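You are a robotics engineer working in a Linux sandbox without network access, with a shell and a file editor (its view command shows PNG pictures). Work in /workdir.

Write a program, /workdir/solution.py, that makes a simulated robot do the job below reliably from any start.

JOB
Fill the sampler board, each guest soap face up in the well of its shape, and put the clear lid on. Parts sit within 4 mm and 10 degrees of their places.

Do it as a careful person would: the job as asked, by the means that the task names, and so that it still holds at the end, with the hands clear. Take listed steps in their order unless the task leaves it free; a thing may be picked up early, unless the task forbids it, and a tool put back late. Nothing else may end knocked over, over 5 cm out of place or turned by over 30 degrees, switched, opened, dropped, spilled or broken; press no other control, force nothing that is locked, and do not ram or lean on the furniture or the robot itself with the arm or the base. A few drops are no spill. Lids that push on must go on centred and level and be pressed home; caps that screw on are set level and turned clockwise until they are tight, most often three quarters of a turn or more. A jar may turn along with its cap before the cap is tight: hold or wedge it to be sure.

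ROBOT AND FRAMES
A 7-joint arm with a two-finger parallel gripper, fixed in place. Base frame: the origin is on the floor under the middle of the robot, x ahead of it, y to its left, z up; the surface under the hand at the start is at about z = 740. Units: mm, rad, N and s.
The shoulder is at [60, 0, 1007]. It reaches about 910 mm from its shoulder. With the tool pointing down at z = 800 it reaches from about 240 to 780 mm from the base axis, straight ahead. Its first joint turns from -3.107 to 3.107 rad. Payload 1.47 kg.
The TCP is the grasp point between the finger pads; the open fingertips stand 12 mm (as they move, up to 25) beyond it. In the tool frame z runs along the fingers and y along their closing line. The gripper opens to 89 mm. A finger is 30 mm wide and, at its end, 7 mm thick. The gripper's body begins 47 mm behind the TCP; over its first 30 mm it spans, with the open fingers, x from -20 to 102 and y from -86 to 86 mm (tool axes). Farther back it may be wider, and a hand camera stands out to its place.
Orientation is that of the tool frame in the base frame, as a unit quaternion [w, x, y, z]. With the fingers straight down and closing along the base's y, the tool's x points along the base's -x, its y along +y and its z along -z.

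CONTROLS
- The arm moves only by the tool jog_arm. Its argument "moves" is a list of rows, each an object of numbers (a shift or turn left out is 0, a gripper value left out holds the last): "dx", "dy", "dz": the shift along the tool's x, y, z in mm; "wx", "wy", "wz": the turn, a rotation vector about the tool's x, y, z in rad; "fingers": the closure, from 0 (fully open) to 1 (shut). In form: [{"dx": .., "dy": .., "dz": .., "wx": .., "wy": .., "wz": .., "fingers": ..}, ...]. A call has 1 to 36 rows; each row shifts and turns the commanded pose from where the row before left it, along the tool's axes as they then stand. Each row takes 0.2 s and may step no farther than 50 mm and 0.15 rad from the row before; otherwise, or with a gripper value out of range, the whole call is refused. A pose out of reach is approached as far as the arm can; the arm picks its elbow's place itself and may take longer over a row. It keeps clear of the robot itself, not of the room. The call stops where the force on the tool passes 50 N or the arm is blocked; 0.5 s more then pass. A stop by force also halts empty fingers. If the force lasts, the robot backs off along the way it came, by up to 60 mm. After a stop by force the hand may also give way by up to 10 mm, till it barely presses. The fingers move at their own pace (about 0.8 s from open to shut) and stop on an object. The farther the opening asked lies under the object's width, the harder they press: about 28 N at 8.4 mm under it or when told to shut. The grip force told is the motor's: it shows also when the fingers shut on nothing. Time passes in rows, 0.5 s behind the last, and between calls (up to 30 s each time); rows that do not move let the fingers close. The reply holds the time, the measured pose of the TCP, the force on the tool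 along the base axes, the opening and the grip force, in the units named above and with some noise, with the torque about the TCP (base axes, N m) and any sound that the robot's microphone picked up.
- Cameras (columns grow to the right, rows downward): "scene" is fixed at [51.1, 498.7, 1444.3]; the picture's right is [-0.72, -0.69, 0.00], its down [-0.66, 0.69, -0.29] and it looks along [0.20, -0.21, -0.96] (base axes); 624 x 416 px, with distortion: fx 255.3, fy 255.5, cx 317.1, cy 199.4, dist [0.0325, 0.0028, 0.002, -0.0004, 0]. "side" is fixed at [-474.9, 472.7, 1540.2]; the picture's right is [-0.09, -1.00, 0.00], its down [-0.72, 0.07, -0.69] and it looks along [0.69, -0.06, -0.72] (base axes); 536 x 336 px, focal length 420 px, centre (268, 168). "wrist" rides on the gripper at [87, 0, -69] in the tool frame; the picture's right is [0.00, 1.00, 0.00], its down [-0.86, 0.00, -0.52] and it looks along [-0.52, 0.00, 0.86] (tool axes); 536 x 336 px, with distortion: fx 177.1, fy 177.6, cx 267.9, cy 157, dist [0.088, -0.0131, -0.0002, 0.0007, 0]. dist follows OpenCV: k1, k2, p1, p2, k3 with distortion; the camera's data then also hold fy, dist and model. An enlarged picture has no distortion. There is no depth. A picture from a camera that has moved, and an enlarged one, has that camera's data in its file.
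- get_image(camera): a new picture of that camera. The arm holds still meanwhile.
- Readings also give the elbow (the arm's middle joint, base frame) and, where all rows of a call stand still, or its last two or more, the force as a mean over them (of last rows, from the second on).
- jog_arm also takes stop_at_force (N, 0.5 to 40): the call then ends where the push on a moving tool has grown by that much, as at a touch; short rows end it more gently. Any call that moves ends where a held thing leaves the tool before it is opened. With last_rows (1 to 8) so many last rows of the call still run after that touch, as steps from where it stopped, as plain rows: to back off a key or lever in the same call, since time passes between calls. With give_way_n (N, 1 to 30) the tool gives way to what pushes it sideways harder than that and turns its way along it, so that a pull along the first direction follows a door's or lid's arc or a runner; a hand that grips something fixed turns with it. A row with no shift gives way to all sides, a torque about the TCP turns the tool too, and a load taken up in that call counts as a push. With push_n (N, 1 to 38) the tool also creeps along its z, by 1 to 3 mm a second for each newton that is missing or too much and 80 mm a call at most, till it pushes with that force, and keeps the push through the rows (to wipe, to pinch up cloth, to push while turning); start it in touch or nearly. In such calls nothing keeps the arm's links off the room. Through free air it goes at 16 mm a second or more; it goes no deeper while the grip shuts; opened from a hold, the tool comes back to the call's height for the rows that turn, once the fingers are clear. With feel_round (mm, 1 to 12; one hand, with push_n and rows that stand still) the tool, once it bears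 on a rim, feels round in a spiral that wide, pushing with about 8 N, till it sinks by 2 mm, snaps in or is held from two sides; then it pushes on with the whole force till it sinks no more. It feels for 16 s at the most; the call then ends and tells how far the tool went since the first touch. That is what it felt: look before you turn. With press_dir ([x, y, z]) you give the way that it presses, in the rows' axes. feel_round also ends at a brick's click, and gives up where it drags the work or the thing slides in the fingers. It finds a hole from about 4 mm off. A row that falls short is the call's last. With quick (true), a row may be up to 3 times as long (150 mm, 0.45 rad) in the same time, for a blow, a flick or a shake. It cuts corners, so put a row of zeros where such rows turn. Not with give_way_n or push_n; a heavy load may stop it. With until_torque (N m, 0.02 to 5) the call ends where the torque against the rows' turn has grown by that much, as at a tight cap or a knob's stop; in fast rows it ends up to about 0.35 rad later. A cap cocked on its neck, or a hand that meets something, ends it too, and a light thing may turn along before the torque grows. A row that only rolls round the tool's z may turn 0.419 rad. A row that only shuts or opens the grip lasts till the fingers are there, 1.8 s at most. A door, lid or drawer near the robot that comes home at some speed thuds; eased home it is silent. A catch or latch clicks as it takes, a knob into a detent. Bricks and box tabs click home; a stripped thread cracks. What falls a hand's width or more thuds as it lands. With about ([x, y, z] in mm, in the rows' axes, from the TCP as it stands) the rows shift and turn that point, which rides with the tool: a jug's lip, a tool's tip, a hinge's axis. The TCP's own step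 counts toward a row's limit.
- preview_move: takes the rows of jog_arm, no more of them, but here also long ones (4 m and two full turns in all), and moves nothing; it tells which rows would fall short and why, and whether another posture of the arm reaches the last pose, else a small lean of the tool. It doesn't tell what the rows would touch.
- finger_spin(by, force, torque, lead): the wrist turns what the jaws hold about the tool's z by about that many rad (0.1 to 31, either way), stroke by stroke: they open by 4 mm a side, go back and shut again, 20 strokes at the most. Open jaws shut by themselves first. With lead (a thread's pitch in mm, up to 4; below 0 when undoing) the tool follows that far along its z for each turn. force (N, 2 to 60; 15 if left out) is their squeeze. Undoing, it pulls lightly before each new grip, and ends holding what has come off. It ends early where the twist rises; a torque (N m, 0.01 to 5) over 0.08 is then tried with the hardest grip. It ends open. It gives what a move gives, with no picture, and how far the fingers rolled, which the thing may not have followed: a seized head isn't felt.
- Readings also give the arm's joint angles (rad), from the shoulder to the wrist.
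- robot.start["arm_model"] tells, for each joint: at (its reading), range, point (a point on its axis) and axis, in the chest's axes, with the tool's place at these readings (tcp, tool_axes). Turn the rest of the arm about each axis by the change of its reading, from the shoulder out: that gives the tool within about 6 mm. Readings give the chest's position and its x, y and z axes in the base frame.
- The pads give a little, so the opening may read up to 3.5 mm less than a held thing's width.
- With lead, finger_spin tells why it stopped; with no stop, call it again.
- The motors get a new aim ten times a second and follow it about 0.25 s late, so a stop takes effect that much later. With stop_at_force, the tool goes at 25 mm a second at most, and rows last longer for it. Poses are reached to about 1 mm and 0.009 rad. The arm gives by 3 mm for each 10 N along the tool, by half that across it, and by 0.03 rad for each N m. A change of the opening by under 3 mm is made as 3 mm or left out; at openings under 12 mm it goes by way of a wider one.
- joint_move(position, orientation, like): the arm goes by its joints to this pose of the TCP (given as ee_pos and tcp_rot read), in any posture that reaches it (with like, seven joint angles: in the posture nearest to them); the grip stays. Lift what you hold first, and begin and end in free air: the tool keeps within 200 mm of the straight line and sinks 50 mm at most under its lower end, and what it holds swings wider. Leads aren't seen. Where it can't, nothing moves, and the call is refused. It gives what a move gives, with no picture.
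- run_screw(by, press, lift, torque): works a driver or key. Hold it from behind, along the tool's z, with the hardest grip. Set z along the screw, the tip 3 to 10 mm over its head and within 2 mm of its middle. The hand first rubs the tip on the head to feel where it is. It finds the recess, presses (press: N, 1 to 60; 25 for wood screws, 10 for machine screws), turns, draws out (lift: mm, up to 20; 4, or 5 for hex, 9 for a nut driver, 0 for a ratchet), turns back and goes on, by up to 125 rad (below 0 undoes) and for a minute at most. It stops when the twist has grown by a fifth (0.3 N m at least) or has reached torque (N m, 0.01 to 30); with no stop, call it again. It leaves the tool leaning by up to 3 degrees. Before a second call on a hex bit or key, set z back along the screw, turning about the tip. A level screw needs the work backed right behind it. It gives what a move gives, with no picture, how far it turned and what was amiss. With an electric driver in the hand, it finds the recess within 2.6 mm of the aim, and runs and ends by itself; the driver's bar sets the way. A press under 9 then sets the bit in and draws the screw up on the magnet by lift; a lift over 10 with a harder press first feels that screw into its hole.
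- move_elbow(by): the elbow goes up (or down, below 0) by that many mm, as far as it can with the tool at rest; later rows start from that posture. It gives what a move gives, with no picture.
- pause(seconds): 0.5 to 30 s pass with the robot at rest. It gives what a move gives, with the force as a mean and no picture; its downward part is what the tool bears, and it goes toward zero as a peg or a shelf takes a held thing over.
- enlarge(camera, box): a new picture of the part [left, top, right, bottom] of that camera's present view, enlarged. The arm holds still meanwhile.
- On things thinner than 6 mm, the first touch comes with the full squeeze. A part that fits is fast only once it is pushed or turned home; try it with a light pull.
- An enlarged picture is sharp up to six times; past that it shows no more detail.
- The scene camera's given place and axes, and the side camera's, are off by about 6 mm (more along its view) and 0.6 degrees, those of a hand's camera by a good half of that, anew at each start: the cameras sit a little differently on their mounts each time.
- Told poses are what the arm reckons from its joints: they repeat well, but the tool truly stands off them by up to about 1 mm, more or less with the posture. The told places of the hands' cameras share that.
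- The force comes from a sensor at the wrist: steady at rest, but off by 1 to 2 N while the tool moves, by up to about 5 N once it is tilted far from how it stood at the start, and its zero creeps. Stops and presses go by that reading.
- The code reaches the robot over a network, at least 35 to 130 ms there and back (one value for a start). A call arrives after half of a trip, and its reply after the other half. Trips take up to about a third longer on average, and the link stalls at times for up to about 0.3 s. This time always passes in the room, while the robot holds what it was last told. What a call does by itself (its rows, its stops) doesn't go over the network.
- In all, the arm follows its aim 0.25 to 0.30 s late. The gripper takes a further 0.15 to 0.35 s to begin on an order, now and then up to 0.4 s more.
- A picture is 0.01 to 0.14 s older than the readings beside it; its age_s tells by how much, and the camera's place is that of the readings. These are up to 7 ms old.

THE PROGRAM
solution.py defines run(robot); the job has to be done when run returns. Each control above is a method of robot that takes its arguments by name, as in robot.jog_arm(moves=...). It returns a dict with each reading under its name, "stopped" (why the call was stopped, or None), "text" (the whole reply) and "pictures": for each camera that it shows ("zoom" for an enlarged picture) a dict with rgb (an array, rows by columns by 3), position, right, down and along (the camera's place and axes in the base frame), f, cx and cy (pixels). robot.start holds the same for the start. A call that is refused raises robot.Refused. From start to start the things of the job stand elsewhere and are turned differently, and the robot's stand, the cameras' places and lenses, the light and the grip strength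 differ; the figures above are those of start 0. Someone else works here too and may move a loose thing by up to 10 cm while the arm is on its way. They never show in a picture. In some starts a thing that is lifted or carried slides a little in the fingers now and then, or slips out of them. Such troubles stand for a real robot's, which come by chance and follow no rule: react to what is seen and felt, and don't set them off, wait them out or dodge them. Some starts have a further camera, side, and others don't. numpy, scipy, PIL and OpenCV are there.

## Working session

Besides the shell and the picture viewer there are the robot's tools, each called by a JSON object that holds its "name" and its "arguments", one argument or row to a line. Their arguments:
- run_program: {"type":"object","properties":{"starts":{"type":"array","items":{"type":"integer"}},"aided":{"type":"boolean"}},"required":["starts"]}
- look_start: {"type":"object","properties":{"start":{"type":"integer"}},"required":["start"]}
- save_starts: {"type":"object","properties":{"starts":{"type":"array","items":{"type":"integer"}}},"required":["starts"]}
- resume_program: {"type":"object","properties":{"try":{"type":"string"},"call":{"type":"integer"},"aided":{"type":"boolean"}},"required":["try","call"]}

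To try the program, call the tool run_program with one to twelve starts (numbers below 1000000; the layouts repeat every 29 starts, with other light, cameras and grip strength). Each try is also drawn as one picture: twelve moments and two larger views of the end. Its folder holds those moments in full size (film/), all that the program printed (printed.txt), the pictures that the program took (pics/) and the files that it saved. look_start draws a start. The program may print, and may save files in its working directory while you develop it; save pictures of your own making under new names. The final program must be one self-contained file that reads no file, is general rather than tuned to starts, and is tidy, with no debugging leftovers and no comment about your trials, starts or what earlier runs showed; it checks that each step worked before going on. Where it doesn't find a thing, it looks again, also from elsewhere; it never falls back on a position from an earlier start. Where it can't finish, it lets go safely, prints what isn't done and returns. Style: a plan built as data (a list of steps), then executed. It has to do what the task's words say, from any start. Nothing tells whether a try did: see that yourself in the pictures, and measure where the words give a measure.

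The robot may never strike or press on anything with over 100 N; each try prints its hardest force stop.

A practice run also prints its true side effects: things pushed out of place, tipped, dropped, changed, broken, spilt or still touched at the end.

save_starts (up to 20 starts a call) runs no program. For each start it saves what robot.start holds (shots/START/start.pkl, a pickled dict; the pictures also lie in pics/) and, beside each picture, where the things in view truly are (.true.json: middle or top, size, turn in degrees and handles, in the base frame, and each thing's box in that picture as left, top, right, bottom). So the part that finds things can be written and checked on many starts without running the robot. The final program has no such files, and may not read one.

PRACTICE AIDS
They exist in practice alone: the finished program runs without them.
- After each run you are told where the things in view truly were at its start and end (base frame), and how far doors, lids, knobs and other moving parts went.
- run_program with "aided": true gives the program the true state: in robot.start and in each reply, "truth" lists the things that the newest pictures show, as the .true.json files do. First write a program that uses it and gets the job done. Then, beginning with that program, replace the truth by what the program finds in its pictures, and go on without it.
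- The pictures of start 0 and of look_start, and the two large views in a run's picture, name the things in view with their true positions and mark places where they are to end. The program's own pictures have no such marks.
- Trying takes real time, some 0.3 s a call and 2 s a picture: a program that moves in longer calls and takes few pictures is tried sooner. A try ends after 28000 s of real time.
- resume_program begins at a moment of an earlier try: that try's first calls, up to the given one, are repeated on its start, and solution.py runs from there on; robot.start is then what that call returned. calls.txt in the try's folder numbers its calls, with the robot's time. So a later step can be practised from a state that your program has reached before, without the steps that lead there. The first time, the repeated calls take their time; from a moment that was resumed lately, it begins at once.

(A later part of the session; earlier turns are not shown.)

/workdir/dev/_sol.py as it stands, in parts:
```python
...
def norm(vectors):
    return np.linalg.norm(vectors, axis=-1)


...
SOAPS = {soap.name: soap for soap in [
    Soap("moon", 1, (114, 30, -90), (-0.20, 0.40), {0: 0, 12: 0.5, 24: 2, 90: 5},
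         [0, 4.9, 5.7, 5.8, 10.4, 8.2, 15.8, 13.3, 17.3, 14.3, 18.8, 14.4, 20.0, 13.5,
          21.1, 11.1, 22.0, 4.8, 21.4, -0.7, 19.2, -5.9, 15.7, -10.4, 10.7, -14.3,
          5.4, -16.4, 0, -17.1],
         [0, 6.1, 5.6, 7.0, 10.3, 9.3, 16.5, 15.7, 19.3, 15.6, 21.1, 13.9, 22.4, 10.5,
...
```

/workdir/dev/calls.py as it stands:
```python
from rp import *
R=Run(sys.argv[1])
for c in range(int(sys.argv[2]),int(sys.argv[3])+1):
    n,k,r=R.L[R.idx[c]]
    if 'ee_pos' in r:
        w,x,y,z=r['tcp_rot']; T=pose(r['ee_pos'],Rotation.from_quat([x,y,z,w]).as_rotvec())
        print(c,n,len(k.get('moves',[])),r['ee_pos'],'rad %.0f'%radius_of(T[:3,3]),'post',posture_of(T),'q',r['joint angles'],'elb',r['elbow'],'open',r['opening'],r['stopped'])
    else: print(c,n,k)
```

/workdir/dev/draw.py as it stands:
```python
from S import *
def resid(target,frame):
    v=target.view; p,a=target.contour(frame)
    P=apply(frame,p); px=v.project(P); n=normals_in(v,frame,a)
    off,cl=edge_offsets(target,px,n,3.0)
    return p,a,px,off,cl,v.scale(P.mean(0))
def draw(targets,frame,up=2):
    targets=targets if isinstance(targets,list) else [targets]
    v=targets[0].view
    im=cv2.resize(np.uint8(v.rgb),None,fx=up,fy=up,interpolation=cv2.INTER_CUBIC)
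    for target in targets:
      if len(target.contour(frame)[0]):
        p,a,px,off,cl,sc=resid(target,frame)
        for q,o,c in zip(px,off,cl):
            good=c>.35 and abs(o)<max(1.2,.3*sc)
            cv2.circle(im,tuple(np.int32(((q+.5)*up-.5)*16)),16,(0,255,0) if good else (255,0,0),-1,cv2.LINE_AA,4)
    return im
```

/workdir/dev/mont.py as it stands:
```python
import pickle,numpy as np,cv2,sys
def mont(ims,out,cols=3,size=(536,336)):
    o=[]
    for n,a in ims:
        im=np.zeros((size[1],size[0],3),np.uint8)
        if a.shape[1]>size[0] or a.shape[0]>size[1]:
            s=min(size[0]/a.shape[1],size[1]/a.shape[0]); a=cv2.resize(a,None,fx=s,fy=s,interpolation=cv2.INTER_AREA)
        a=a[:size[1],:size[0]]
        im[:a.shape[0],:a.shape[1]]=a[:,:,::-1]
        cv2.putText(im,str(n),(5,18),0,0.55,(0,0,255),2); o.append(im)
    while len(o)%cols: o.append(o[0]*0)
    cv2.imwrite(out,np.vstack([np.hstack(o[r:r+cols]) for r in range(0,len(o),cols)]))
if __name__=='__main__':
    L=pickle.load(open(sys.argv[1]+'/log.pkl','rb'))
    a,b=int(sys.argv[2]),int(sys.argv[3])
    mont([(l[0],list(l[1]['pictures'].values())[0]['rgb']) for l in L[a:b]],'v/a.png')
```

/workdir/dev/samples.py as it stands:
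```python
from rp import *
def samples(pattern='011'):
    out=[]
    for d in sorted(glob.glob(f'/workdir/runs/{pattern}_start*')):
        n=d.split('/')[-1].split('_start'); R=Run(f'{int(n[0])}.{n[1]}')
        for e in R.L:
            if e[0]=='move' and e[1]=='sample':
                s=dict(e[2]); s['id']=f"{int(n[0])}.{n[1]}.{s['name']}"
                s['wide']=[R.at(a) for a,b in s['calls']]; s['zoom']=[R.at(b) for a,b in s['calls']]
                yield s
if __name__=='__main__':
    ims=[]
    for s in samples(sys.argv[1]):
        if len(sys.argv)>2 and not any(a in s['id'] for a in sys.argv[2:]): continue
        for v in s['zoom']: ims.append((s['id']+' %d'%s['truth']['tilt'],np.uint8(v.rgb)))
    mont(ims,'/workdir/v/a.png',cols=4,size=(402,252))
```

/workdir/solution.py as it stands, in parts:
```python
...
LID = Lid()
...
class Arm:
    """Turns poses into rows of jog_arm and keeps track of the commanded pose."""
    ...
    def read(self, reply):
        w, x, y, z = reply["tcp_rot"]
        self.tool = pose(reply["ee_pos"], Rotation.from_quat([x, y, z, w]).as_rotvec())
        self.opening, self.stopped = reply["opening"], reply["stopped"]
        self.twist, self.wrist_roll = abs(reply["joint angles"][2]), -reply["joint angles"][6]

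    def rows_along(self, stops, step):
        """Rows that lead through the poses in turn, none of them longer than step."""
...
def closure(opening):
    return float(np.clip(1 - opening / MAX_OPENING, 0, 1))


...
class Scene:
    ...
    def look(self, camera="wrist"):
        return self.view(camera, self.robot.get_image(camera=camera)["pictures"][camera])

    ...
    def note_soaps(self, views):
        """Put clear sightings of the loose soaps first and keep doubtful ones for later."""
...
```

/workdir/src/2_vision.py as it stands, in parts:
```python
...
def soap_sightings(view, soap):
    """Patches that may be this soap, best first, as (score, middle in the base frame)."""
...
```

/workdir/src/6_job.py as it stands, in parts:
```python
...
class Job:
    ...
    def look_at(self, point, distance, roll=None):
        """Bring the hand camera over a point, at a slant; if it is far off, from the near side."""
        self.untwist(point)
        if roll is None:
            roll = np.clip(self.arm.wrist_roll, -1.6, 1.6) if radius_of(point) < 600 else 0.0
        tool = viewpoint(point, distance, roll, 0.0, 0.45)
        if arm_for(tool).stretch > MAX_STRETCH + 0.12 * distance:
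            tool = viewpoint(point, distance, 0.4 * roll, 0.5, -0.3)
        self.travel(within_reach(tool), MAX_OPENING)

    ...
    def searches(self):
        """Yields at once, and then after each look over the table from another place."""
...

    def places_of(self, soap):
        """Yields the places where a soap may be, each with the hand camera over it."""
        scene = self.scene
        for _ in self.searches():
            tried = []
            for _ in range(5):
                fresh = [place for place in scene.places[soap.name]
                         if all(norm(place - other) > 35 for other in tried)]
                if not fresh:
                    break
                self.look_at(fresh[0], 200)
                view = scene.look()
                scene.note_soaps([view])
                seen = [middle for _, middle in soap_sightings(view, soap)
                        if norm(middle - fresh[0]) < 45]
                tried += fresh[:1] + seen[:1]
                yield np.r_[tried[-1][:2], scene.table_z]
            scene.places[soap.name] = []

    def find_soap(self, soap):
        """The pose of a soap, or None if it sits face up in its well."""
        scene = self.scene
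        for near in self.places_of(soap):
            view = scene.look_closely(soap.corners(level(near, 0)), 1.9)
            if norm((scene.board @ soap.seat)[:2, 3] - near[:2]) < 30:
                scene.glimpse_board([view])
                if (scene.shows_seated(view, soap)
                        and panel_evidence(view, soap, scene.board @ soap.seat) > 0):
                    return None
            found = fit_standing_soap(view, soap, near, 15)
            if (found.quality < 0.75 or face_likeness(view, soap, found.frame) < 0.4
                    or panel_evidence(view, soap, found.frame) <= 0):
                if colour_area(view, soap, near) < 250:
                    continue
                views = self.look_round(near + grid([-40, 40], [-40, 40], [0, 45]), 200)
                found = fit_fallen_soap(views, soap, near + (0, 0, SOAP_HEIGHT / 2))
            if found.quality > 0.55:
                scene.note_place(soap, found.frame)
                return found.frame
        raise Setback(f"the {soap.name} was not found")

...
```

View /workdir/runs/013_start4/film.png

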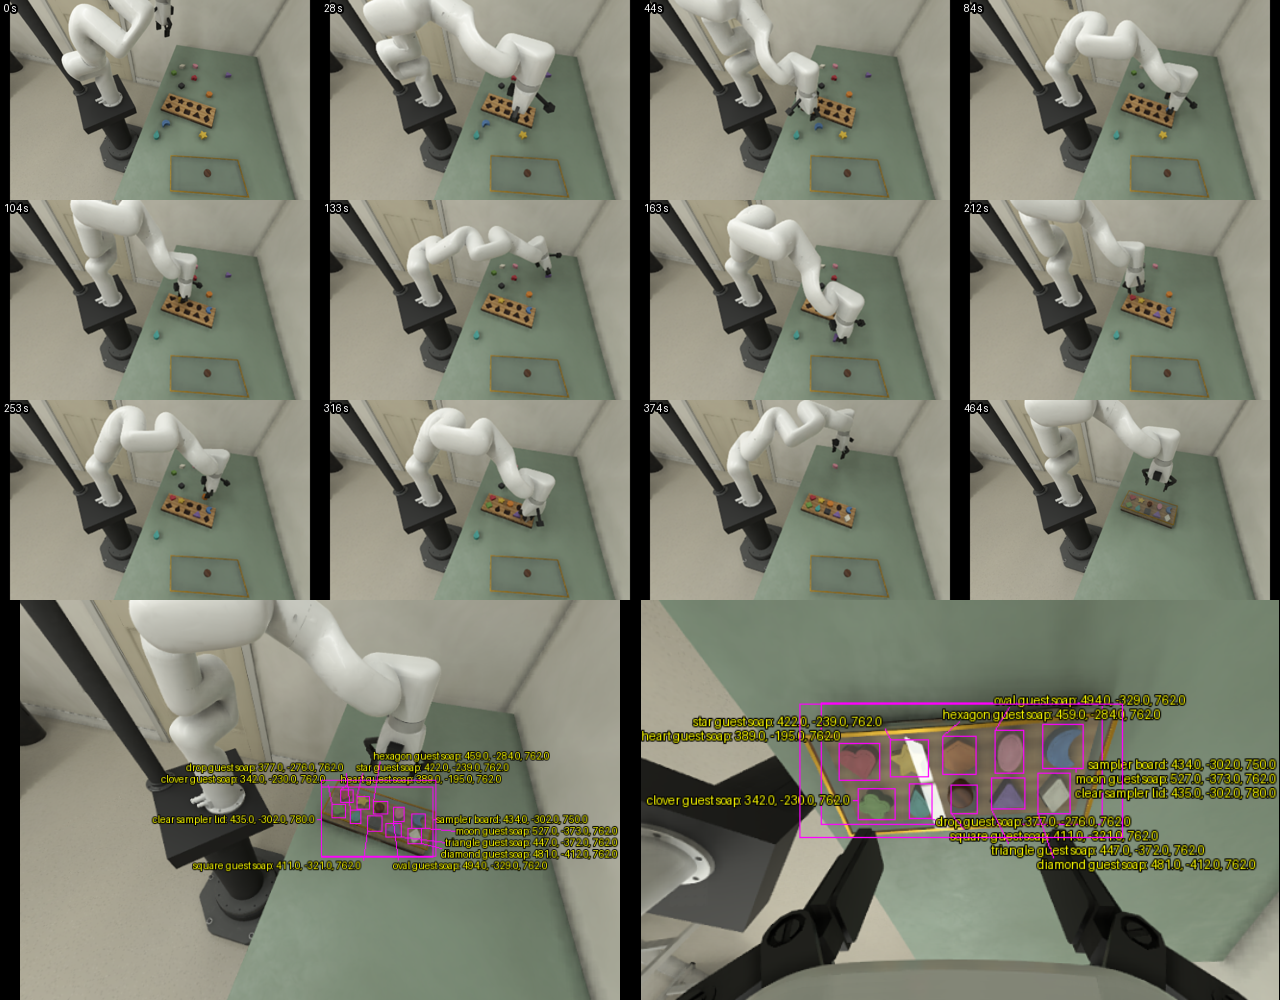

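```bash
cd /workdir/dev && python3 calls.py 13 1 16 | cut -c1-200; python3 calls.py 13 125 141 | cut -c1-200; python3 rp.py 13 131p 132p 140p; grep -n "untwist\|slipped\|: the" ../runs/013_start4/printed.txt | cut -c1-150
```

```text
1 jog_arm 31 [416.9, -276.7, 964.2] rad 452 post [0.003 0.003 0.004] q [0.55, -0.136, -1.168, 2.105, -0.136, 1.098, 0.103] elb [69.0, -51.0, 1300.0] open 88.8 None
2 get_image {'camera': 'wrist'}
3 jog_arm 3 [409.6, -284.2, 983.4] rad 451 post [-0.001 -0.004 -0.001] q [0.545, -0.202, -1.157, 2.075, -0.202, 1.154, 0.161] elb [52.0, -61.1, 1298.0] open 88.8 None
4 enlarge {'camera': 'wrist', 'box': [132, 0, 439, 192]}
5 jog_arm 13 [401.3, -326.8, 924.7] rad 473 post [ 0.005 -0.003  1.483] q [1.009, -0.361, -1.672, 2.089, -0.412, 1.049, -1.175] elb [46.1, -119.9, 1279.0] open 88.8 None
6 enlarge {'camera': 'wrist', 'box': [105, 0, 428, 202]}
7 jog_arm 6 [498.9, -258.9, 915.4] rad 510 post [-0.275  0.126  1.145] q [1.84, -0.527, -2.073, 1.77, -0.698, 1.391, -0.63] elb [149.1, -151.1, 1247.1] open 88.8 None
8 enlarge {'camera': 'wrist', 'box': [132, 45, 407, 218]}
9 jog_arm 22 [454.3, -257.3, 903.0] rad 471 post [-0.393 -0.062 -1.408] q [1.92, -0.129, -2.316, 2.155, -0.597, 0.998, 1.944] elb [120.9, -55.0, 1293.0] open 88.8 None
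10 enlarge {'camera': 'wrist', 'box': [88, 7, 444, 231]}
11 jog_arm 7 [462.8, -271.9, 923.2] rad 486 post [-0.001 -0.004 -1.779] q [1.836, -0.129, -2.405, 2.056, -0.106, 0.988, 1.855] elb [114.0, -64.8, 1293.0] open 88.8 None
12 enlarge {'camera': 'wrist', 'box': [107, 0, 431, 203]}
13 jog_arm 12 [340.9, -437.2, 980.1] rad 520 post [ 0.004 -0.003 -0.006] q [1.492, -0.199, -2.436, 1.813, -0.136, 1.176, 0.105] elb [86.1, -99.9, 1285.8] open 88.8 None
14 joint_move 0 [341.4, -437.3, 980.2] rad 520 post [-0.002 -0.001  0.002] q [-1.093, 0.159, 0.103, 1.81, -0.019, 1.173, 0.012] elb [110.0, -85.1, 1287.8] open 88.8 None
15 jog_arm 7 [261.2, -319.4, 862.7] rad 377 post [-0.004  0.003 -0.015] q [-1.08, -0.145, 0.073, 2.525, 0.01, 0.761, 0.007] elb [68.1, -6.9, 1303.9] open 88.8 None
16 get_image {'camera': 'wrist'}
125 enlarge {'camera': 'wrist', 'box': [201, 150, 338, 236]}
126 jog_arm 9 [497.7, -282.7, 847.2] rad 521 post [ 0.001 -0.002  0.138] q [-0.744, 0.319, 0.182, 2.002, -0.077, 0.826, -0.084] elb [170.0, -88.1, 1269.0] open 0.0 stopped in row 6: the held thing lef
127 jog_arm 4 [497.8, -282.7, 847.2] rad 521 post [-0.    -0.     0.138] q [-0.744, 0.321, 0.182, 2.0, -0.079, 0.827, -0.084] elb [170.1, -89.0, 1269.0] open 0.0 None
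128 jog_arm 2 [497.8, -282.6, 847.2] rad 521 post [-0.    -0.     0.138] q [-0.744, 0.321, 0.182, 2.0, -0.079, 0.827, -0.084] elb [170.1, -89.0, 1269.0] open 0.0 None
129 jog_arm 2 [497.8, -282.6, 847.2] rad 521 post [-0.    -0.     0.138] q [-0.744, 0.321, 0.182, 2.0, -0.079, 0.827, -0.084] elb [170.1, -89.0, 1269.0] open 0.0 None
130 jog_arm 3 [497.6, -282.9, 862.6] rad 521 post [-0.001 -0.004  0.085] q [-0.737, 0.293, 0.175, 1.99, -0.068, 0.862, -0.037] elb [165.2, -83.0, 1273.0] open 82.8 None
131 get_image {'camera': 'wrist'}
132 enlarge {'camera': 'wrist', 'box': [205, 102, 332, 181]}
133 jog_arm 17 [498.4, -282.0, 872.7] rad 521 post [-0.001 -0.002  1.999] q [-0.937, 0.297, 0.391, 1.976, -0.143, 0.894, -1.899] elb [154.0, -94.1, 1272.9] open 88.8 None
134 enlarge {'camera': 'wrist', 'box': [185, 92, 343, 191]}
135 jog_arm 18 [498.1, -282.1, 872.6] rad 521 post [0.004 0.001 0.   ] q [-0.716, 0.279, 0.152, 1.976, -0.051, 0.89, 0.035] elb [164.0, -80.0, 1274.0] open 88.8 None
136 enlarge {'camera': 'wrist', 'box': [174, 80, 362, 197]}
137 jog_arm 18 [498.0, -282.9, 873.2] rad 521 post [ 0.    -0.003 -2.002] q [-0.515, 0.272, -0.063, 1.979, 0.021, 0.885, 1.99] elb [170.9, -67.0, 1274.9] open 88.8 None
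138 enlarge {'camera': 'wrist', 'box': [178, 80, 365, 197]}
139 jog_arm 6 [588.3, -276.3, 861.8] rad 596 post [ 0.001 -0.003 -1.601] q [-0.501, 0.522, 0.024, 1.639, -0.016, 0.976, 1.611] elb [229.0, -91.0, 1235.0] open 88.8 None
140 get_image {'camera': 'wrist'}
141 enlarge {'camera': 'wrist', 'box': [212, 104, 329, 178]}
12:   [14] untwist twist 0.10 roll -0.01 
17:seat the moon soap: the moon is not where it was
51:   [58] stop: stopped in row 13: the force on the tool changed by as much as was asked; the commanded po [0.2, 0.2, 0.3] 38.8
69:   [79] stop: stopped in row 10: the force on the tool changed by as much as was asked; the commanded po [-0.5, 0.3, 0.8] 36.8
97:   [113] stop: stopped in row 13: the force on the tool changed by as much as was asked; the commanded po [-0.3, 0.3, 0.3] 35.6
107:   [126] stop: stopped in row 6: the held thing left the tool; the commanded pose is now the measured one [-0.4, -0.2, 0.0] 0.0
109:seat the hexagon soap: the hexagon slipped out of the fingers
187:   [220] stop: stopped in row 12: the force on the tool changed by as much as was asked; the commanded po [-0.3, 0.0, 0.7] 28.8
197:   [233] stop: stopped in row 8: the held thing left the tool; the commanded pose is now the measured one [-0.6, 0.9, 0.5] 0.0
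199:seat the oval soap: the oval slipped out of the fingers
245:   [278] stop: stopped in row 13: the force on the tool changed by as much as was asked; the commanded po [-0.7, 0.4, -1.8] 27.6
```

View /workdir/v/a.png

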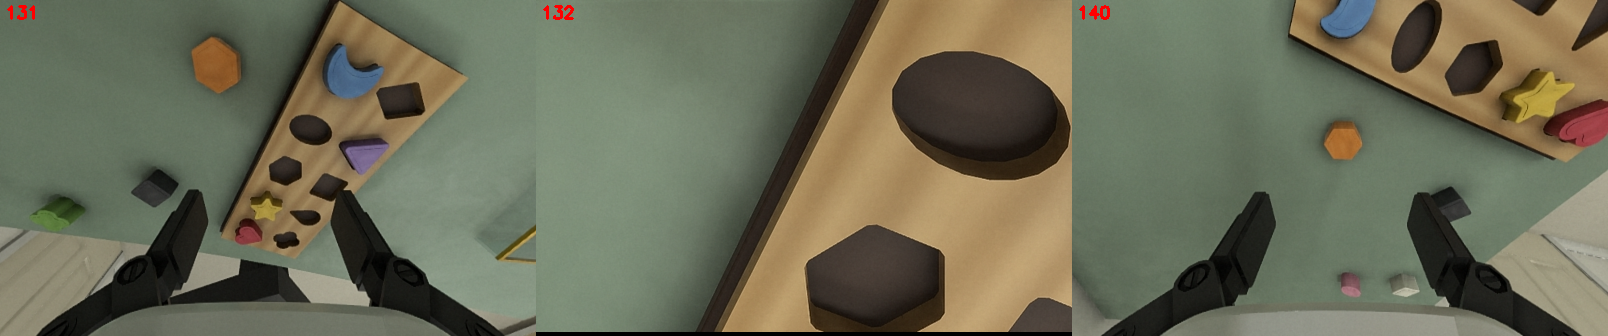

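```bash
cd /workdir/dev && cat > t14.py <<'EOF'
from samples import *
for k in ('011','012'):
  for s in samples(k):
    so=SOAPS[s['name']]; c=np.array(s['truth']['centre']); o=[]
    for v in s['wide'][:3]:
        S=soap_sightings(v,so)
        o.append(' '.join('%s%.2f'%('*' if norm(m[:2]-c[:2])<30 else '',sc) for sc,m in S[:6]))
    print('%-16s tilt %3d z %.0f'%(s['id'],s['truth']['tilt'],c[2]),' | '.join(o),flush=True)
EOF
python3 t14.py
```

```text
11.12.clover     tilt   0 z 773 *0.86 *0.85 | *0.87 *0.82 | *0.90 *0.86
11.12.heart      tilt  90 z 774 *0.86 *0.83 | *0.86 *0.76 | *0.82 *0.70
11.12.hexagon    tilt   0 z 785 *0.83 *0.79 | *0.64 | *0.86 *0.81 0.68
11.12.triangle   tilt   0 z 752 *0.97 *0.91 | *0.98 *0.93 | *0.99 *0.95
11.12.star       tilt  90 z 757 *0.96 *0.85 | *0.96 *0.70 | *0.98 *0.93
11.12.square     tilt  90 z 757 *0.90 *0.62 | *0.96 *0.63 | *0.93 *0.66
11.12.diamond    tilt  90 z 754 *1.00 *0.85 | *1.00 *0.60 | *1.00 *0.85
11.13.triangle   tilt 180 z 752 *0.87 *0.83 | *0.89 *0.84 | *0.97 *0.94
11.13.clover     tilt   0 z 773 *0.89 *0.85 | *0.91 *0.89 | *0.91 *0.89
11.13.drop       tilt  90 z 751 *0.98 *0.93 | *0.95 *0.91 | *0.98 *0.95
11.13.oval       tilt  90 z 787 *0.83 *0.79 | *0.56 *0.51 | *0.76 *0.72
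11.13.moon       tilt   0 z 752 *0.98 *0.94 | *0.93 *0.90 | *0.97 *0.95
11.13.hexagon    tilt 180 z 752 *0.96 *0.94 | *0.94 *0.33 | *0.98 *0.96
11.13.heart      tilt  90 z 759 *0.92 *0.89 | *0.94 *0.83 | *0.94 *0.83
12.14.square     tilt   0 z 773 *0.75 *0.73 | *0.80 *0.78 | *0.79 *0.72
12.14.diamond    tilt  78 z 768 *0.90 *0.83 | *0.90 *0.85 | *0.97 *0.83
12.14.star       tilt  28 z 769 *0.97 *0.96 | *0.97 *0.90 | *0.97 *0.96
12.14.clover     tilt  48 z 773 *0.96 *0.93 | *0.98 *0.95 | *0.94 *0.89
12.14.heart      tilt  90 z 753 *0.93 *0.75 | *0.94 *0.87 | *0.95 *0.88 0.31
12.14.drop       tilt   0 z 785 *0.84 *0.80 | *0.72 *0.66 | *0.90 *0.86
12.14.hexagon    tilt   0 z 785 *0.85 *0.84 | *0.69 *0.33 | *0.82 *0.78
12.15.square     tilt  90 z 778 *0.52 *0.38 | *0.49 *0.37 | *0.36
12.15.diamond    tilt   0 z 773 *0.73 *0.66 | *0.62 *0.52 | *0.65 *0.65
12.15.hexagon    tilt  62 z 774 *0.92 | *0.95 *0.83 | *0.94
12.15.oval       tilt 180 z 773 *0.93 *0.88 | *0.90 *0.86 | *0.90 *0.87
12.15.star       tilt   0 z 785 *0.84 | *0.82 | *0.77
12.16.square     tilt   0 z 773 *0.81 *0.77 | *0.76 *0.68 | *0.81 *0.73
12.16.heart      tilt  90 z 768 *0.98 *0.95 | *0.89 *0.76 | *0.98 *0.96
12.16.hexagon    tilt  90 z 779 *0.87 *0.71 | *0.91 | *0.92 0.67 0.61 0.35 0.30
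12.16.moon       tilt   0 z 785 *0.92 *0.88 | *0.69 *0.68 | *0.95 *0.94
12.16.triangle   tilt   0 z 785 *0.77 *0.74 | *0.70 *0.63 | *0.84 *0.81
12.17.square     tilt  40 z 770 *0.86 *0.70 | *0.93 *0.61 | *0.90 *0.84
12.17.diamond    tilt   0 z 773 *0.81 *0.79 0.68 0.43 0.30 | *0.55 *0.48 | *0.53 *0.50
12.17.clover     tilt   0 z 773 *0.87 *0.85 | *0.84 *0.78 | *0.88 *0.84
12.17.hexagon    tilt  90 z 758 *0.92 *0.90 0.78 | *0.91 *0.89 0.36 | *0.96 *0.94 0.63 0.46
12.17.triangle   tilt  90 z 784 *0.80 *0.80 | *0.76 *0.73 | *0.90 *0.84
12.18.diamond    tilt  22 z 769 *0.73 *0.61 | *0.61 *0.43 | *0.92 *0.87
12.18.oval       tilt  53 z 771 *0.97 *0.92 | *0.97 *0.92 | *0.93 *0.92
12.18.star       tilt   0 z 786 *0.87 *0.82 | *0.88 *0.83 | *0.94 *0.87
12.18.moon       tilt  29 z 772 *0.94 *0.90 | *0.96 *0.93 | *0.94 *0.88
12.18.hexagon    tilt   0 z 785 *0.85 *0.80 | *0.78 *0.72 | *0.89 *0.81
```

```bash
cd /workdir && python3 - <<'EOF'
p='src/6_job.py'; s=open(p).read()
old=s[s.index("    def places_of(self, soap):"):s.index("    def find_soap(self, soap):")]
new='''    def places_of(self, soap):
        """Yields the places where a soap may be, each with the hand camera over it."""
        scene = self.scene
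        for _ in self.searches():
            tried, expected = [], scene.places[soap.name][:1]
            for _ in range(5):
                fresh = [place for place in scene.places[soap.name]
                         if all(norm(place - other) > 35 for other in tried)]
                if not fresh:
                    break
                self.look_at(fresh[0], 200)
                view = scene.look()
                scene.note_soaps([view])
                seen = [middle for _, middle in soap_sightings(view, soap)
                        if norm(middle - fresh[0]) < 45]
                tried += fresh[:1] + seen[:1]
                yield from seen[:1]
            for place in expected:
                self.look_at(place, 200)
                yield place
            scene.places[soap.name] = []

'''
s=s.replace(old,new)
s=s.replace('''        for near in self.places_of(soap):
            view =''','''        for place in self.places_of(soap):
            near = np.r_[place[:2], scene.table_z]
            view =''')
s=s.replace("0.4 * roll, 0.5, -0.3)","0.4 * roll, 0.5, -0.45)")
open(p,'w').write(s)
EOF
cat > src/9z_stress.py <<'EOF'


# ======== STRESS ========
_RNG = np.random.default_rng(); _JOB = []; _DROPS = Counter()
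_init0 = Job.__init__
def _init(self, robot):
    _init0(self, robot); _JOB.append(self)
Job.__init__ = _init
_move1 = Arm.move
def _stress_move(self, *stops, **how):
    j = _JOB[0]; caller = _sys._getframe(2).f_code.co_name
    if j.hold and caller == 'travel' and not how.get('touch'):
        part = j.hold.part
        chance = _LID_CHANCE if part is LID else _SOAP_CHANCE
        rows = self.rows_along(stops, 40.0)
        if _DROPS[part.name] < (1 + (_RNG.random() < 0.2)) and len(rows) > 3 and _RNG.random() < chance:
            _DROPS[part.name] += 1
            k = min(len(rows), 34, int(len(rows) * _RNG.uniform(*(_LID_WHERE if part is LID else _SOAP_WHERE))) + 1)
            rows = rows[:k] + [{"dx": 0.0}] * 2
            rows[max(k - 2, 0)]["fingers"] = closure(self.opening + 8)
            print('   [%d] STRESS: dropping the %s at row %d' % (_N[0], part.name, k))
            self.read(self.robot.jog_arm(moves=rows))
            self.aim = self.tool; self.stopped = 'the held thing left the tool (injected)'
            return False
    return _move1(self, *stops, **how)
Arm.move = _stress_move
_SOAP_CHANCE, _LID_CHANCE, _SOAP_WHERE, _LID_WHERE = 0.5, 1.0, (0.5, 1.1), (0.3, 1.1)
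EOF
cat > build.sh <<'EOF'
#!/bin/sh
cd /workdir
case "$1" in
  clean) cat src/[1-8]_*.py > solution.py;;
  stress) cat src/[1-9]_*.py src/9z_stress.py > solution.py;;
  *) cat src/[1-9]_*.py > solution.py;;
esac
python3 -c "import ast;ast.parse(open('solution.py').read())" && wc -l solution.py
EOF
./build.sh stress; python3 -c "import solution"; cp -r src src_v3
```

```text
1856 solution.py
```

{"name": "run_program", "arguments": {
  "starts": [12,13,14],
  "aided": true
}}

```text
start 12: the program ran to its end; ended at 699 s after 408 calls; force stops 0; side effects: none; picture: runs/014_start12/film.png
truly, at the start (base frame, mm): sampler board middle [488.0, 50.0, 750.0], turned -90.0 degrees; heart guest soap middle [638.0, 458.0, 752.0], turned -5.0 degrees; star guest soap middle [674.0, -11.0, 752.0], turned -117.0 degrees; hexagon guest soap middle [565.0, 327.0, 752.0], turned -107.0 degrees; oval guest soap middle [465.0, 261.0, 752.0], turned -74.0 degrees; moon guest soap middle [375.0, -114.0, 752.0], turned 33.0 degrees; clover guest soap middle [341.0, 145.0, 752.0], turned 87.0 degrees; drop guest soap middle [672.0, -127.0, 752.0], turned 18.0 degrees; square guest soap middle [605.0, 189.0, 752.0], turned -125.0 degrees; triangle guest soap middle [524.0, 392.0, 752.0], turned 152.0 degrees; diamond guest soap middle [325.0, 372.0, 752.0], turned -177.0 degrees; clear sampler lid middle [463.0, -356.0, 771.0], turned -111.0 degrees
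truly, at the end (base frame, mm): sampler board middle [488.0, 50.0, 750.0], turned -90.0 degrees; heart guest soap middle [518.0, 165.0, 762.0], turned -91.0 degrees; star guest soap middle [520.0, 108.0, 762.0], turned -90.0 degrees; hexagon guest soap middle [519.0, 50.0, 762.0], turned -150.0 degrees; oval guest soap middle [519.0, -7.0, 762.0], turned -91.0 degrees; moon guest soap middle [518.0, -63.0, 762.0], turned -91.0 degrees; clover guest soap middle [457.0, 164.0, 762.0], turned -90.0 degrees; drop guest soap middle [459.0, 108.0, 762.0], turned -90.0 degrees; square guest soap middle [459.0, 50.0, 762.0], turned -180.0 degrees; triangle guest soap middle [457.0, -11.0, 762.0], turned 150.0 degrees; diamond guest soap middle [459.0, -64.0, 762.0], turned 90.0 degrees; clear sampler lid middle [488.0, 51.0, 780.0], turned -90.0 degrees
  -0.53 -0.32  1.12]
   [369] fit shows_seated   q 1.00 n 114 [ 0.5   0.48 -0.25 -0.1  -0.3  -2.85]
   [369] fit shows_seated   q 0.99 n  80 [ 0.17 -0.04 -0.05 -0.17 -0.24 -0.79]
   [369] fit shows_seated   q 1.00 n 113 [ 0.71 -0.26 -0.22  0.29  0.03  2.31]
   [369] fit shows_seated   q 0.99 n  90 [ 0.02  0.02  0.    0.08 -0.09  1.32]
   [369] fit shows_seated   q 1.00 n  75 [ 0.49 -0.43 -0.02  0.46  0.48 -2.51]
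   [369] fit shows_seated   q 1.00 n 119 [ 0.32  0.04 -0.09  0.12  0.2  -8.41]
   [369] fit shows_seated   q 0.94 n  71 [-0.31  0.25  0.1  -0.21 -0.24  3.64]
   [369] fit shows_seated   q 1.00 n  96 [ 0.61 -0.27 -0.15  0.87 -0.22 -6.75]
done: check the wells
   [372] fit find_lid       q 0.94 n 428 [ -1.56  -1.37   0.08   0.36  -0.32 -13.03]
   [372] best_move cost 0.0 direct 
   [374] fit measure_again  q 0.91 n 400 [ 0.5  -0.02 -0.15  0.23 -0.25 -1.9 ]
   [377] fit measure_again  q 0.96 n 254 [-0.51 -1.15  0.04 -0.1  -0.06 -0.06]
   [377] pick ('lid', array([ 462.21, -355.56,  741.06]), 'tilt 0.00 width 27.8 opening 27.6 roll 0.44 twist 0.19', array([ 0.07,  0.05, -0.26,  0.91,  0.56,  0.49])) 
   [377] STRESS: dropping the lid at row 12
put the lid on: the lid slipped out of the fingers
   [384] fit find_lid       q 0.47 n 405 [ 0.03 -2.49 -0.01  0.12 -0.12 -1.02]
   [390] fit_fallen_lid q 0.84 n 918 [477.72  11.05 764.45] yaw 87 tilt 9 (3.1 s)
   [390] best_move cost 0.7 direct 
   [392] fit measure_again  q 0.96 n 403 [ 0.6  -0.45  0.25  0.41 -0.06  0.26]
   [395] fit measure_again  q 1.00 n 253 [ 0.06 -1.9   0.15  0.    0.17  0.45]
   [395] pick ('lid', array([477.72,  11.05, 764.45]), 'tilt 0.17 width 27.8 opening 27.6 roll 0.17 twist 0.41', array([ 0.75,  0.86, -0.66,  1.47,  3.38,  2.41])) 
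   [398] fit_held_lid q 0.84 n 253 [ 0.1  -0.1   0.06 -0.32 -2.24 -0.23] 
   [399] fit see_board      q 0.92 n 238 [ 0.33 -0.06 -0.19  0.01 -0.07 -1.23]
   [399] misfit 2.04 [-1.12 -0.77 59.02  0.07  4.4   4.17]
   [402] fit_held_lid q 0.91 n 254 [ 0.39 -0.02 -0.04  0.32 -0.44 -4.63] 
   [402] fit glimpse_board  q 0.73 n 110 [-0.09  0.09  0.15  0.12 -0.    0.17]
   [402] misfit 0.65 [ 0.49 -0.16 14.91 -2.25 -2.19 -0.79]
   [403] stop: stopped in row 12: the force on the tool changed by as much as was asked; the commanded po [-0.5, -0.2, -2.0] 27.6
   [403] short [-0.26  0.03  1.69 -0.62 -3.06 -4.03]
done: put the lid on
   [408] fit check_lid      q 0.94 n 414 [-0.22  0.29  0.06  6.13 -6.5  -4.56]
done: check the lid
calls 408 pics 170 real 565 cpu 103

start 13: the program ran to its end; ended at 476 s after 289 calls; force stops 0; side effects: none; picture: runs/014_start13/film.png
truly, at the start (base frame, mm): sampler board middle [491.0, 19.0, 750.0], turned 4.0 degrees; heart guest soap middle [480.0, 319.0, 752.0], turned 99.0 degrees; star guest soap middle [347.0, -139.0, 752.0], turned -2.0 degrees; hexagon guest soap middle [268.0, -15.0, 752.0], turned 3.0 degrees; oval guest soap middle [454.0, 201.0, 752.0], turned -120.0 degrees; moon guest soap middle [651.0, -111.0, 752.0], turned 64.0 degrees; clover guest soap middle [602.0, 167.0, 752.0], turned -23.0 degrees; drop guest soap middle [252.0, -151.0, 752.0], turned 115.0 degrees; square guest soap middle [402.0, 279.0, 752.0], turned -26.0 degrees; triangle guest soap middle [254.0, 307.0, 752.0], turned -111.0 degrees; diamond guest soap middle [367.0, 453.0, 752.0], turned 8.0 degrees; clear sampler lid middle [413.0, -356.0, 771.0], turned -175.0 degrees
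truly, at the end (base frame, mm): sampler board middle [491.0, 19.0, 750.0], turned 4.0 degrees; heart guest soap middle [376.0, 42.0, 762.0], turned 4.0 degrees; star guest soap middle [432.0, 48.0, 762.0], turned 5.0 degrees; hexagon guest soap middle [490.0, 50.0, 762.0], turned 64.0 degrees; oval guest soap middle [546.0, 54.0, 762.0], turned 3.0 degrees; moon guest soap middle [602.0, 57.0, 762.0], turned 3.0 degrees; clover guest soap middle [380.0, -17.0, 762.0], turned -87.0 degrees; drop guest soap middle [436.0, -14.0, 762.0], turned 4.0 degrees; square guest soap middle [494.0, -11.0, 762.0], turned -176.0 degrees; triangle guest soap middle [554.0, -10.0, 762.0], turned -117.0 degrees; diamond guest soap middle [606.0, -2.0, 762.0], turned 2.0 degrees; clear sampler lid middle [492.0, 19.0, 780.0], turned -176.0 degrees
0.37  -0.85 -12.95]
   [244] fit shows_seated   q 1.00 n  76 [ 0.43  0.27 -0.19  0.23 -0.35  1.98]
   [244] fit shows_seated   q 1.00 n 113 [ 0.74  0.35 -0.17  0.18  0.85  0.16]
   [244] fit shows_seated   q 1.00 n  92 [ 0.49 -0.38 -0.04  0.7   0.5  -0.13]
   [244] fit shows_seated   q 1.00 n 111 [ 0.42 -0.21  0.11  0.13  0.43  0.42]
   [244] fit shows_seated   q 1.00 n 119 [ 0.21 -0.16  0.01  0.24 -0.01 15.69]
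   [244] fit shows_seated   q 1.00 n  97 [-0.26 -0.37  0.09  0.68 -0.34 -6.71]
   [244] fit shows_seated   q 0.91 n  89 [-0.25  0.68 -0.18 -0.25  0.    0.2 ]
done: check the wells
   [247] fit find_lid       q 0.78 n 430 [ 1.28 -0.4  -0.39  0.15 -0.79  7.16]
   [253] fit_fallen_lid q 0.90 n 1267 [ 413.36 -356.14  740.98] yaw 4 tilt 1 (3.1 s)
   [253] best_move cost 0.5 direct 
   [255] fit measure_again  q 0.96 n 391 [-0.95  0.    0.02 -0.93 -0.17 -4.3 ]
   [258] fit measure_again  q 0.98 n 260 [ 0.09  0.3  -0.37 -0.6  -0.01 -1.03]
   [258] pick ('lid', array([ 413.36, -356.14,  740.98]), 'tilt 0.01 width 27.8 opening 27.6 roll -0.53 twist 0.42', array([-0.01,  0.8 ,  1.03,  0.68, -2.31,  1.7 ])) 
   [258] STRESS: dropping the lid at row 11
put the lid on: the lid slipped out of the fingers
   [265] fit find_lid       q 0.33 n 442 [ 0.68  1.84 -0.    0.03  0.    3.41]
   [271] fit_fallen_lid q 0.88 n 1326 [482.66 -49.89 758.14] yaw 2 tilt 14 (3.7 s)
   [271] best_move cost 1.5 direct 
   [273] fit measure_again  q 0.99 n 375 [-0.49 -0.22 -0.12  0.2   0.12 -3.34]
   [276] fit measure_again  q 1.00 n 270 [ 0.12  0.09 -0.06 -0.01  0.08 -1.77]
   [276] pick ('lid', array([482.66, -49.89, 758.14]), 'tilt 0.16 width 27.8 opening 27.6 roll -1.11 twist 0.13', array([ 0.38,  0.83,  0.  ,  0.65,  1.97, -0.91])) 
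   [279] fit_held_lid q 1.00 n 265 [ 0.13 -0.06  0.01 -0.83  0.34 -0.73] 
   [280] fit see_board      q 0.99 n 220 [-0.48 -0.22  0.06  0.01  0.01  0.32]
   [280] misfit 1.25 [ 0.65  0.46 59.35  5.14  1.76  2.99]
   [283] fit_held_lid q 1.00 n 265 [ 0.   -0.07 -0.01 -0.13  0.3  -0.06] 
   [283] fit glimpse_board  q 0.96 n 101 [ 0.1   0.06 -0.09  0.07 -0.04  0.05]
   [283] misfit 0.84 [ 0.5   0.38 13.93 -2.75 -2.6  -1.4 ]
   [284] stop: stopped in row 13: the force on the tool changed by as much as was asked; the commanded po [-0.1, 0.1, -2.4] 27.6
   [284] short [-0.12 -0.26  1.26  2.64 -3.39 -1.66]
done: put the lid on
   [289] fit check_lid      q 1.00 n 413 [ 0.16 -0.08  0.55 -0.87 -5.37 -2.15]
done: check the lid
calls 289 pics 126 real 365 cpu 57

start 14: the program ran to its end; ended at 682 s after 393 calls; force stops 0; side effects: none; picture: runs/014_start14/film.png
truly, at the start (base frame, mm): sampler board middle [546.0, 107.0, 750.0], turned -9.0 degrees; heart guest soap middle [481.0, 380.0, 752.0], turned 163.0 degrees; star guest soap middle [437.0, -38.0, 752.0], turned 2.0 degrees; hexagon guest soap middle [281.0, 382.0, 752.0], turned 20.0 degrees; oval guest soap middle [341.0, 469.0, 752.0], turned -36.0 degrees; moon guest soap middle [279.0, 75.0, 752.0], turned -49.0 degrees; clover guest soap middle [296.0, 159.0, 752.0], turned 83.0 degrees; drop guest soap middle [556.0, -69.0, 752.0], turned -13.0 degrees; square guest soap middle [410.0, 334.0, 752.0], turned 11.0 degrees; triangle guest soap middle [546.0, 450.0, 752.0], turned 148.0 degrees; diamond guest soap middle [415.0, 250.0, 752.0], turned -152.0 degrees; clear sampler lid middle [478.0, -327.0, 771.0], turned 118.0 degrees
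truly, at the end (base frame, mm): sampler board middle [547.0, 106.0, 750.0], turned -9.0 degrees; heart guest soap middle [438.0, 153.0, 762.0], turned -9.0 degrees; star guest soap middle [496.0, 146.0, 762.0], turned -9.0 degrees; hexagon guest soap middle [552.0, 136.0, 762.0], turned -69.0 degrees; oval guest soap middle [608.0, 128.0, 762.0], turned -9.0 degrees; moon guest soap middle [663.0, 119.0, 762.0], turned -9.0 degrees; clover guest soap middle [430.0, 95.0, 762.0], turned 82.0 degrees; drop guest soap middle [486.0, 87.0, 762.0], turned -8.0 degrees; square guest soap middle [542.0, 77.0, 762.0], turned -13.0 degrees; triangle guest soap middle [595.0, 66.0, 762.0], turned 111.0 degrees; diamond guest soap middle [655.0, 59.0, 762.0], turned 172.0 degrees; clear sampler lid middle [547.0, 106.0, 780.0], turned -9.0 degrees
  0.5   0.74  3.07]
   [354] fit shows_seated   q 1.00 n  80 [ 0.71 -0.32  0.08  0.73  1.14 -1.24]
   [354] fit shows_seated   q 1.00 n  76 [ 0.07 -0.45 -0.04  0.81 -0.82 -0.08]
   [354] fit shows_seated   q 1.00 n 113 [ 0.68  0.04 -0.15  0.51  0.63 -1.25]
   [354] fit shows_seated   q 0.99 n  85 [-0.22  0.41 -0.05 -0.34 -0.4  -5.98]
   [354] fit shows_seated   q 1.00 n  85 [ 0.49 -0.16  0.11  0.04  0.49  5.92]
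   [354] fit shows_seated   q 0.99 n 119 [ 0.09 -0.49  0.1   0.62 -0.23 20.62]
   [354] fit shows_seated   q 1.00 n  97 [  0.32   0.04  -0.08   0.2    0.32 -10.33]
   [354] fit shows_seated   q 1.00 n  95 [ 0.32  0.78 -0.17 -0.23  0.58  2.05]
done: check the wells
   [357] fit find_lid       q 0.83 n 425 [-0.75 -1.26 -0.28  0.3  -0.73 -7.11]
   [357] best_move cost 0.4 direct 
   [359] fit measure_again  q 0.79 n 375 [ 0.79  0.69  0.23  0.2  -0.46  0.41]
   [362] fit measure_again  q 0.92 n 249 [ 0.21 -1.01 -0.34  0.04 -0.09 -0.58]
   [362] pick ('lid', array([ 476.88, -328.7 ,  739.83]), 'tilt 0.00 width 27.8 opening 27.6 roll 1.25 twist 0.25', array([ 0.26, -0.04,  0.06,  3.16, -0.96, -2.14])) 
   [362] STRESS: dropping the lid at row 11
put the lid on: the lid slipped out of the fingers
   [369] fit find_lid       q 0.42 n 375 [ 0.47 -0.62  0.    0.02  0.   14.53]
   [375] fit_fallen_lid q 0.90 n 1324 [527.74 -10.39 757.02] yaw 159 tilt 16 (4.0 s)
   [375] best_move cost 1.7 direct 
   [377] fit measure_again  q 0.83 n 372 [-0.17  0.77 -0.08 -0.78  0.36 -0.03]
   [380] fit measure_again  q 0.80 n 263 [ 0.17  0.19  0.13 -0.44  0.2   0.51]
   [380] pick ('lid', array([527.74, -10.39, 757.02]), 'tilt 0.21 width 27.8 opening 27.6 roll -1.54 twist 0.05', array([-0.8 ,  0.45,  0.07, -3.25, -0.56,  0.11])) 
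   [383] fit_held_lid q 0.92 n 261 [ 0.88  0.   -0.12 -0.3  24.49 -2.41] 
   [384] fit see_board      q 0.97 n 241 [-0.13  0.35 -0.22  0.06 -0.01 -0.36]
   [384] misfit 0.65 [-0.65 -0.03 60.02 24.89 -4.08 -0.08]
   [387] fit_held_lid q 1.00 n 263 [-0.03  0.   -0.04 -0.61 -0.18  0.49] 
   [387] fit glimpse_board  q 0.87 n 105 [ 0.04 -0.02 -0.04  0.01 -0.04 -0.04]
   [387] misfit 0.80 [ 0.11 -0.03 15.01 -0.06 -1.72  4.35]
   [388] stop: stopped in row 14: the force on the tool changed by as much as was asked; the commanded po [0.2, 0.4, -2.1] 27.6
   [388] short [-0.58  0.03  2.34  2.6  -0.02  8.18]
done: put the lid on
   [393] fit check_lid      q 0.90 n 408 [ 0.3  -0.55  0.07  5.17 -3.14  5.25]
done: check the lid
calls 393 pics 164 real 533 cpu 94
```

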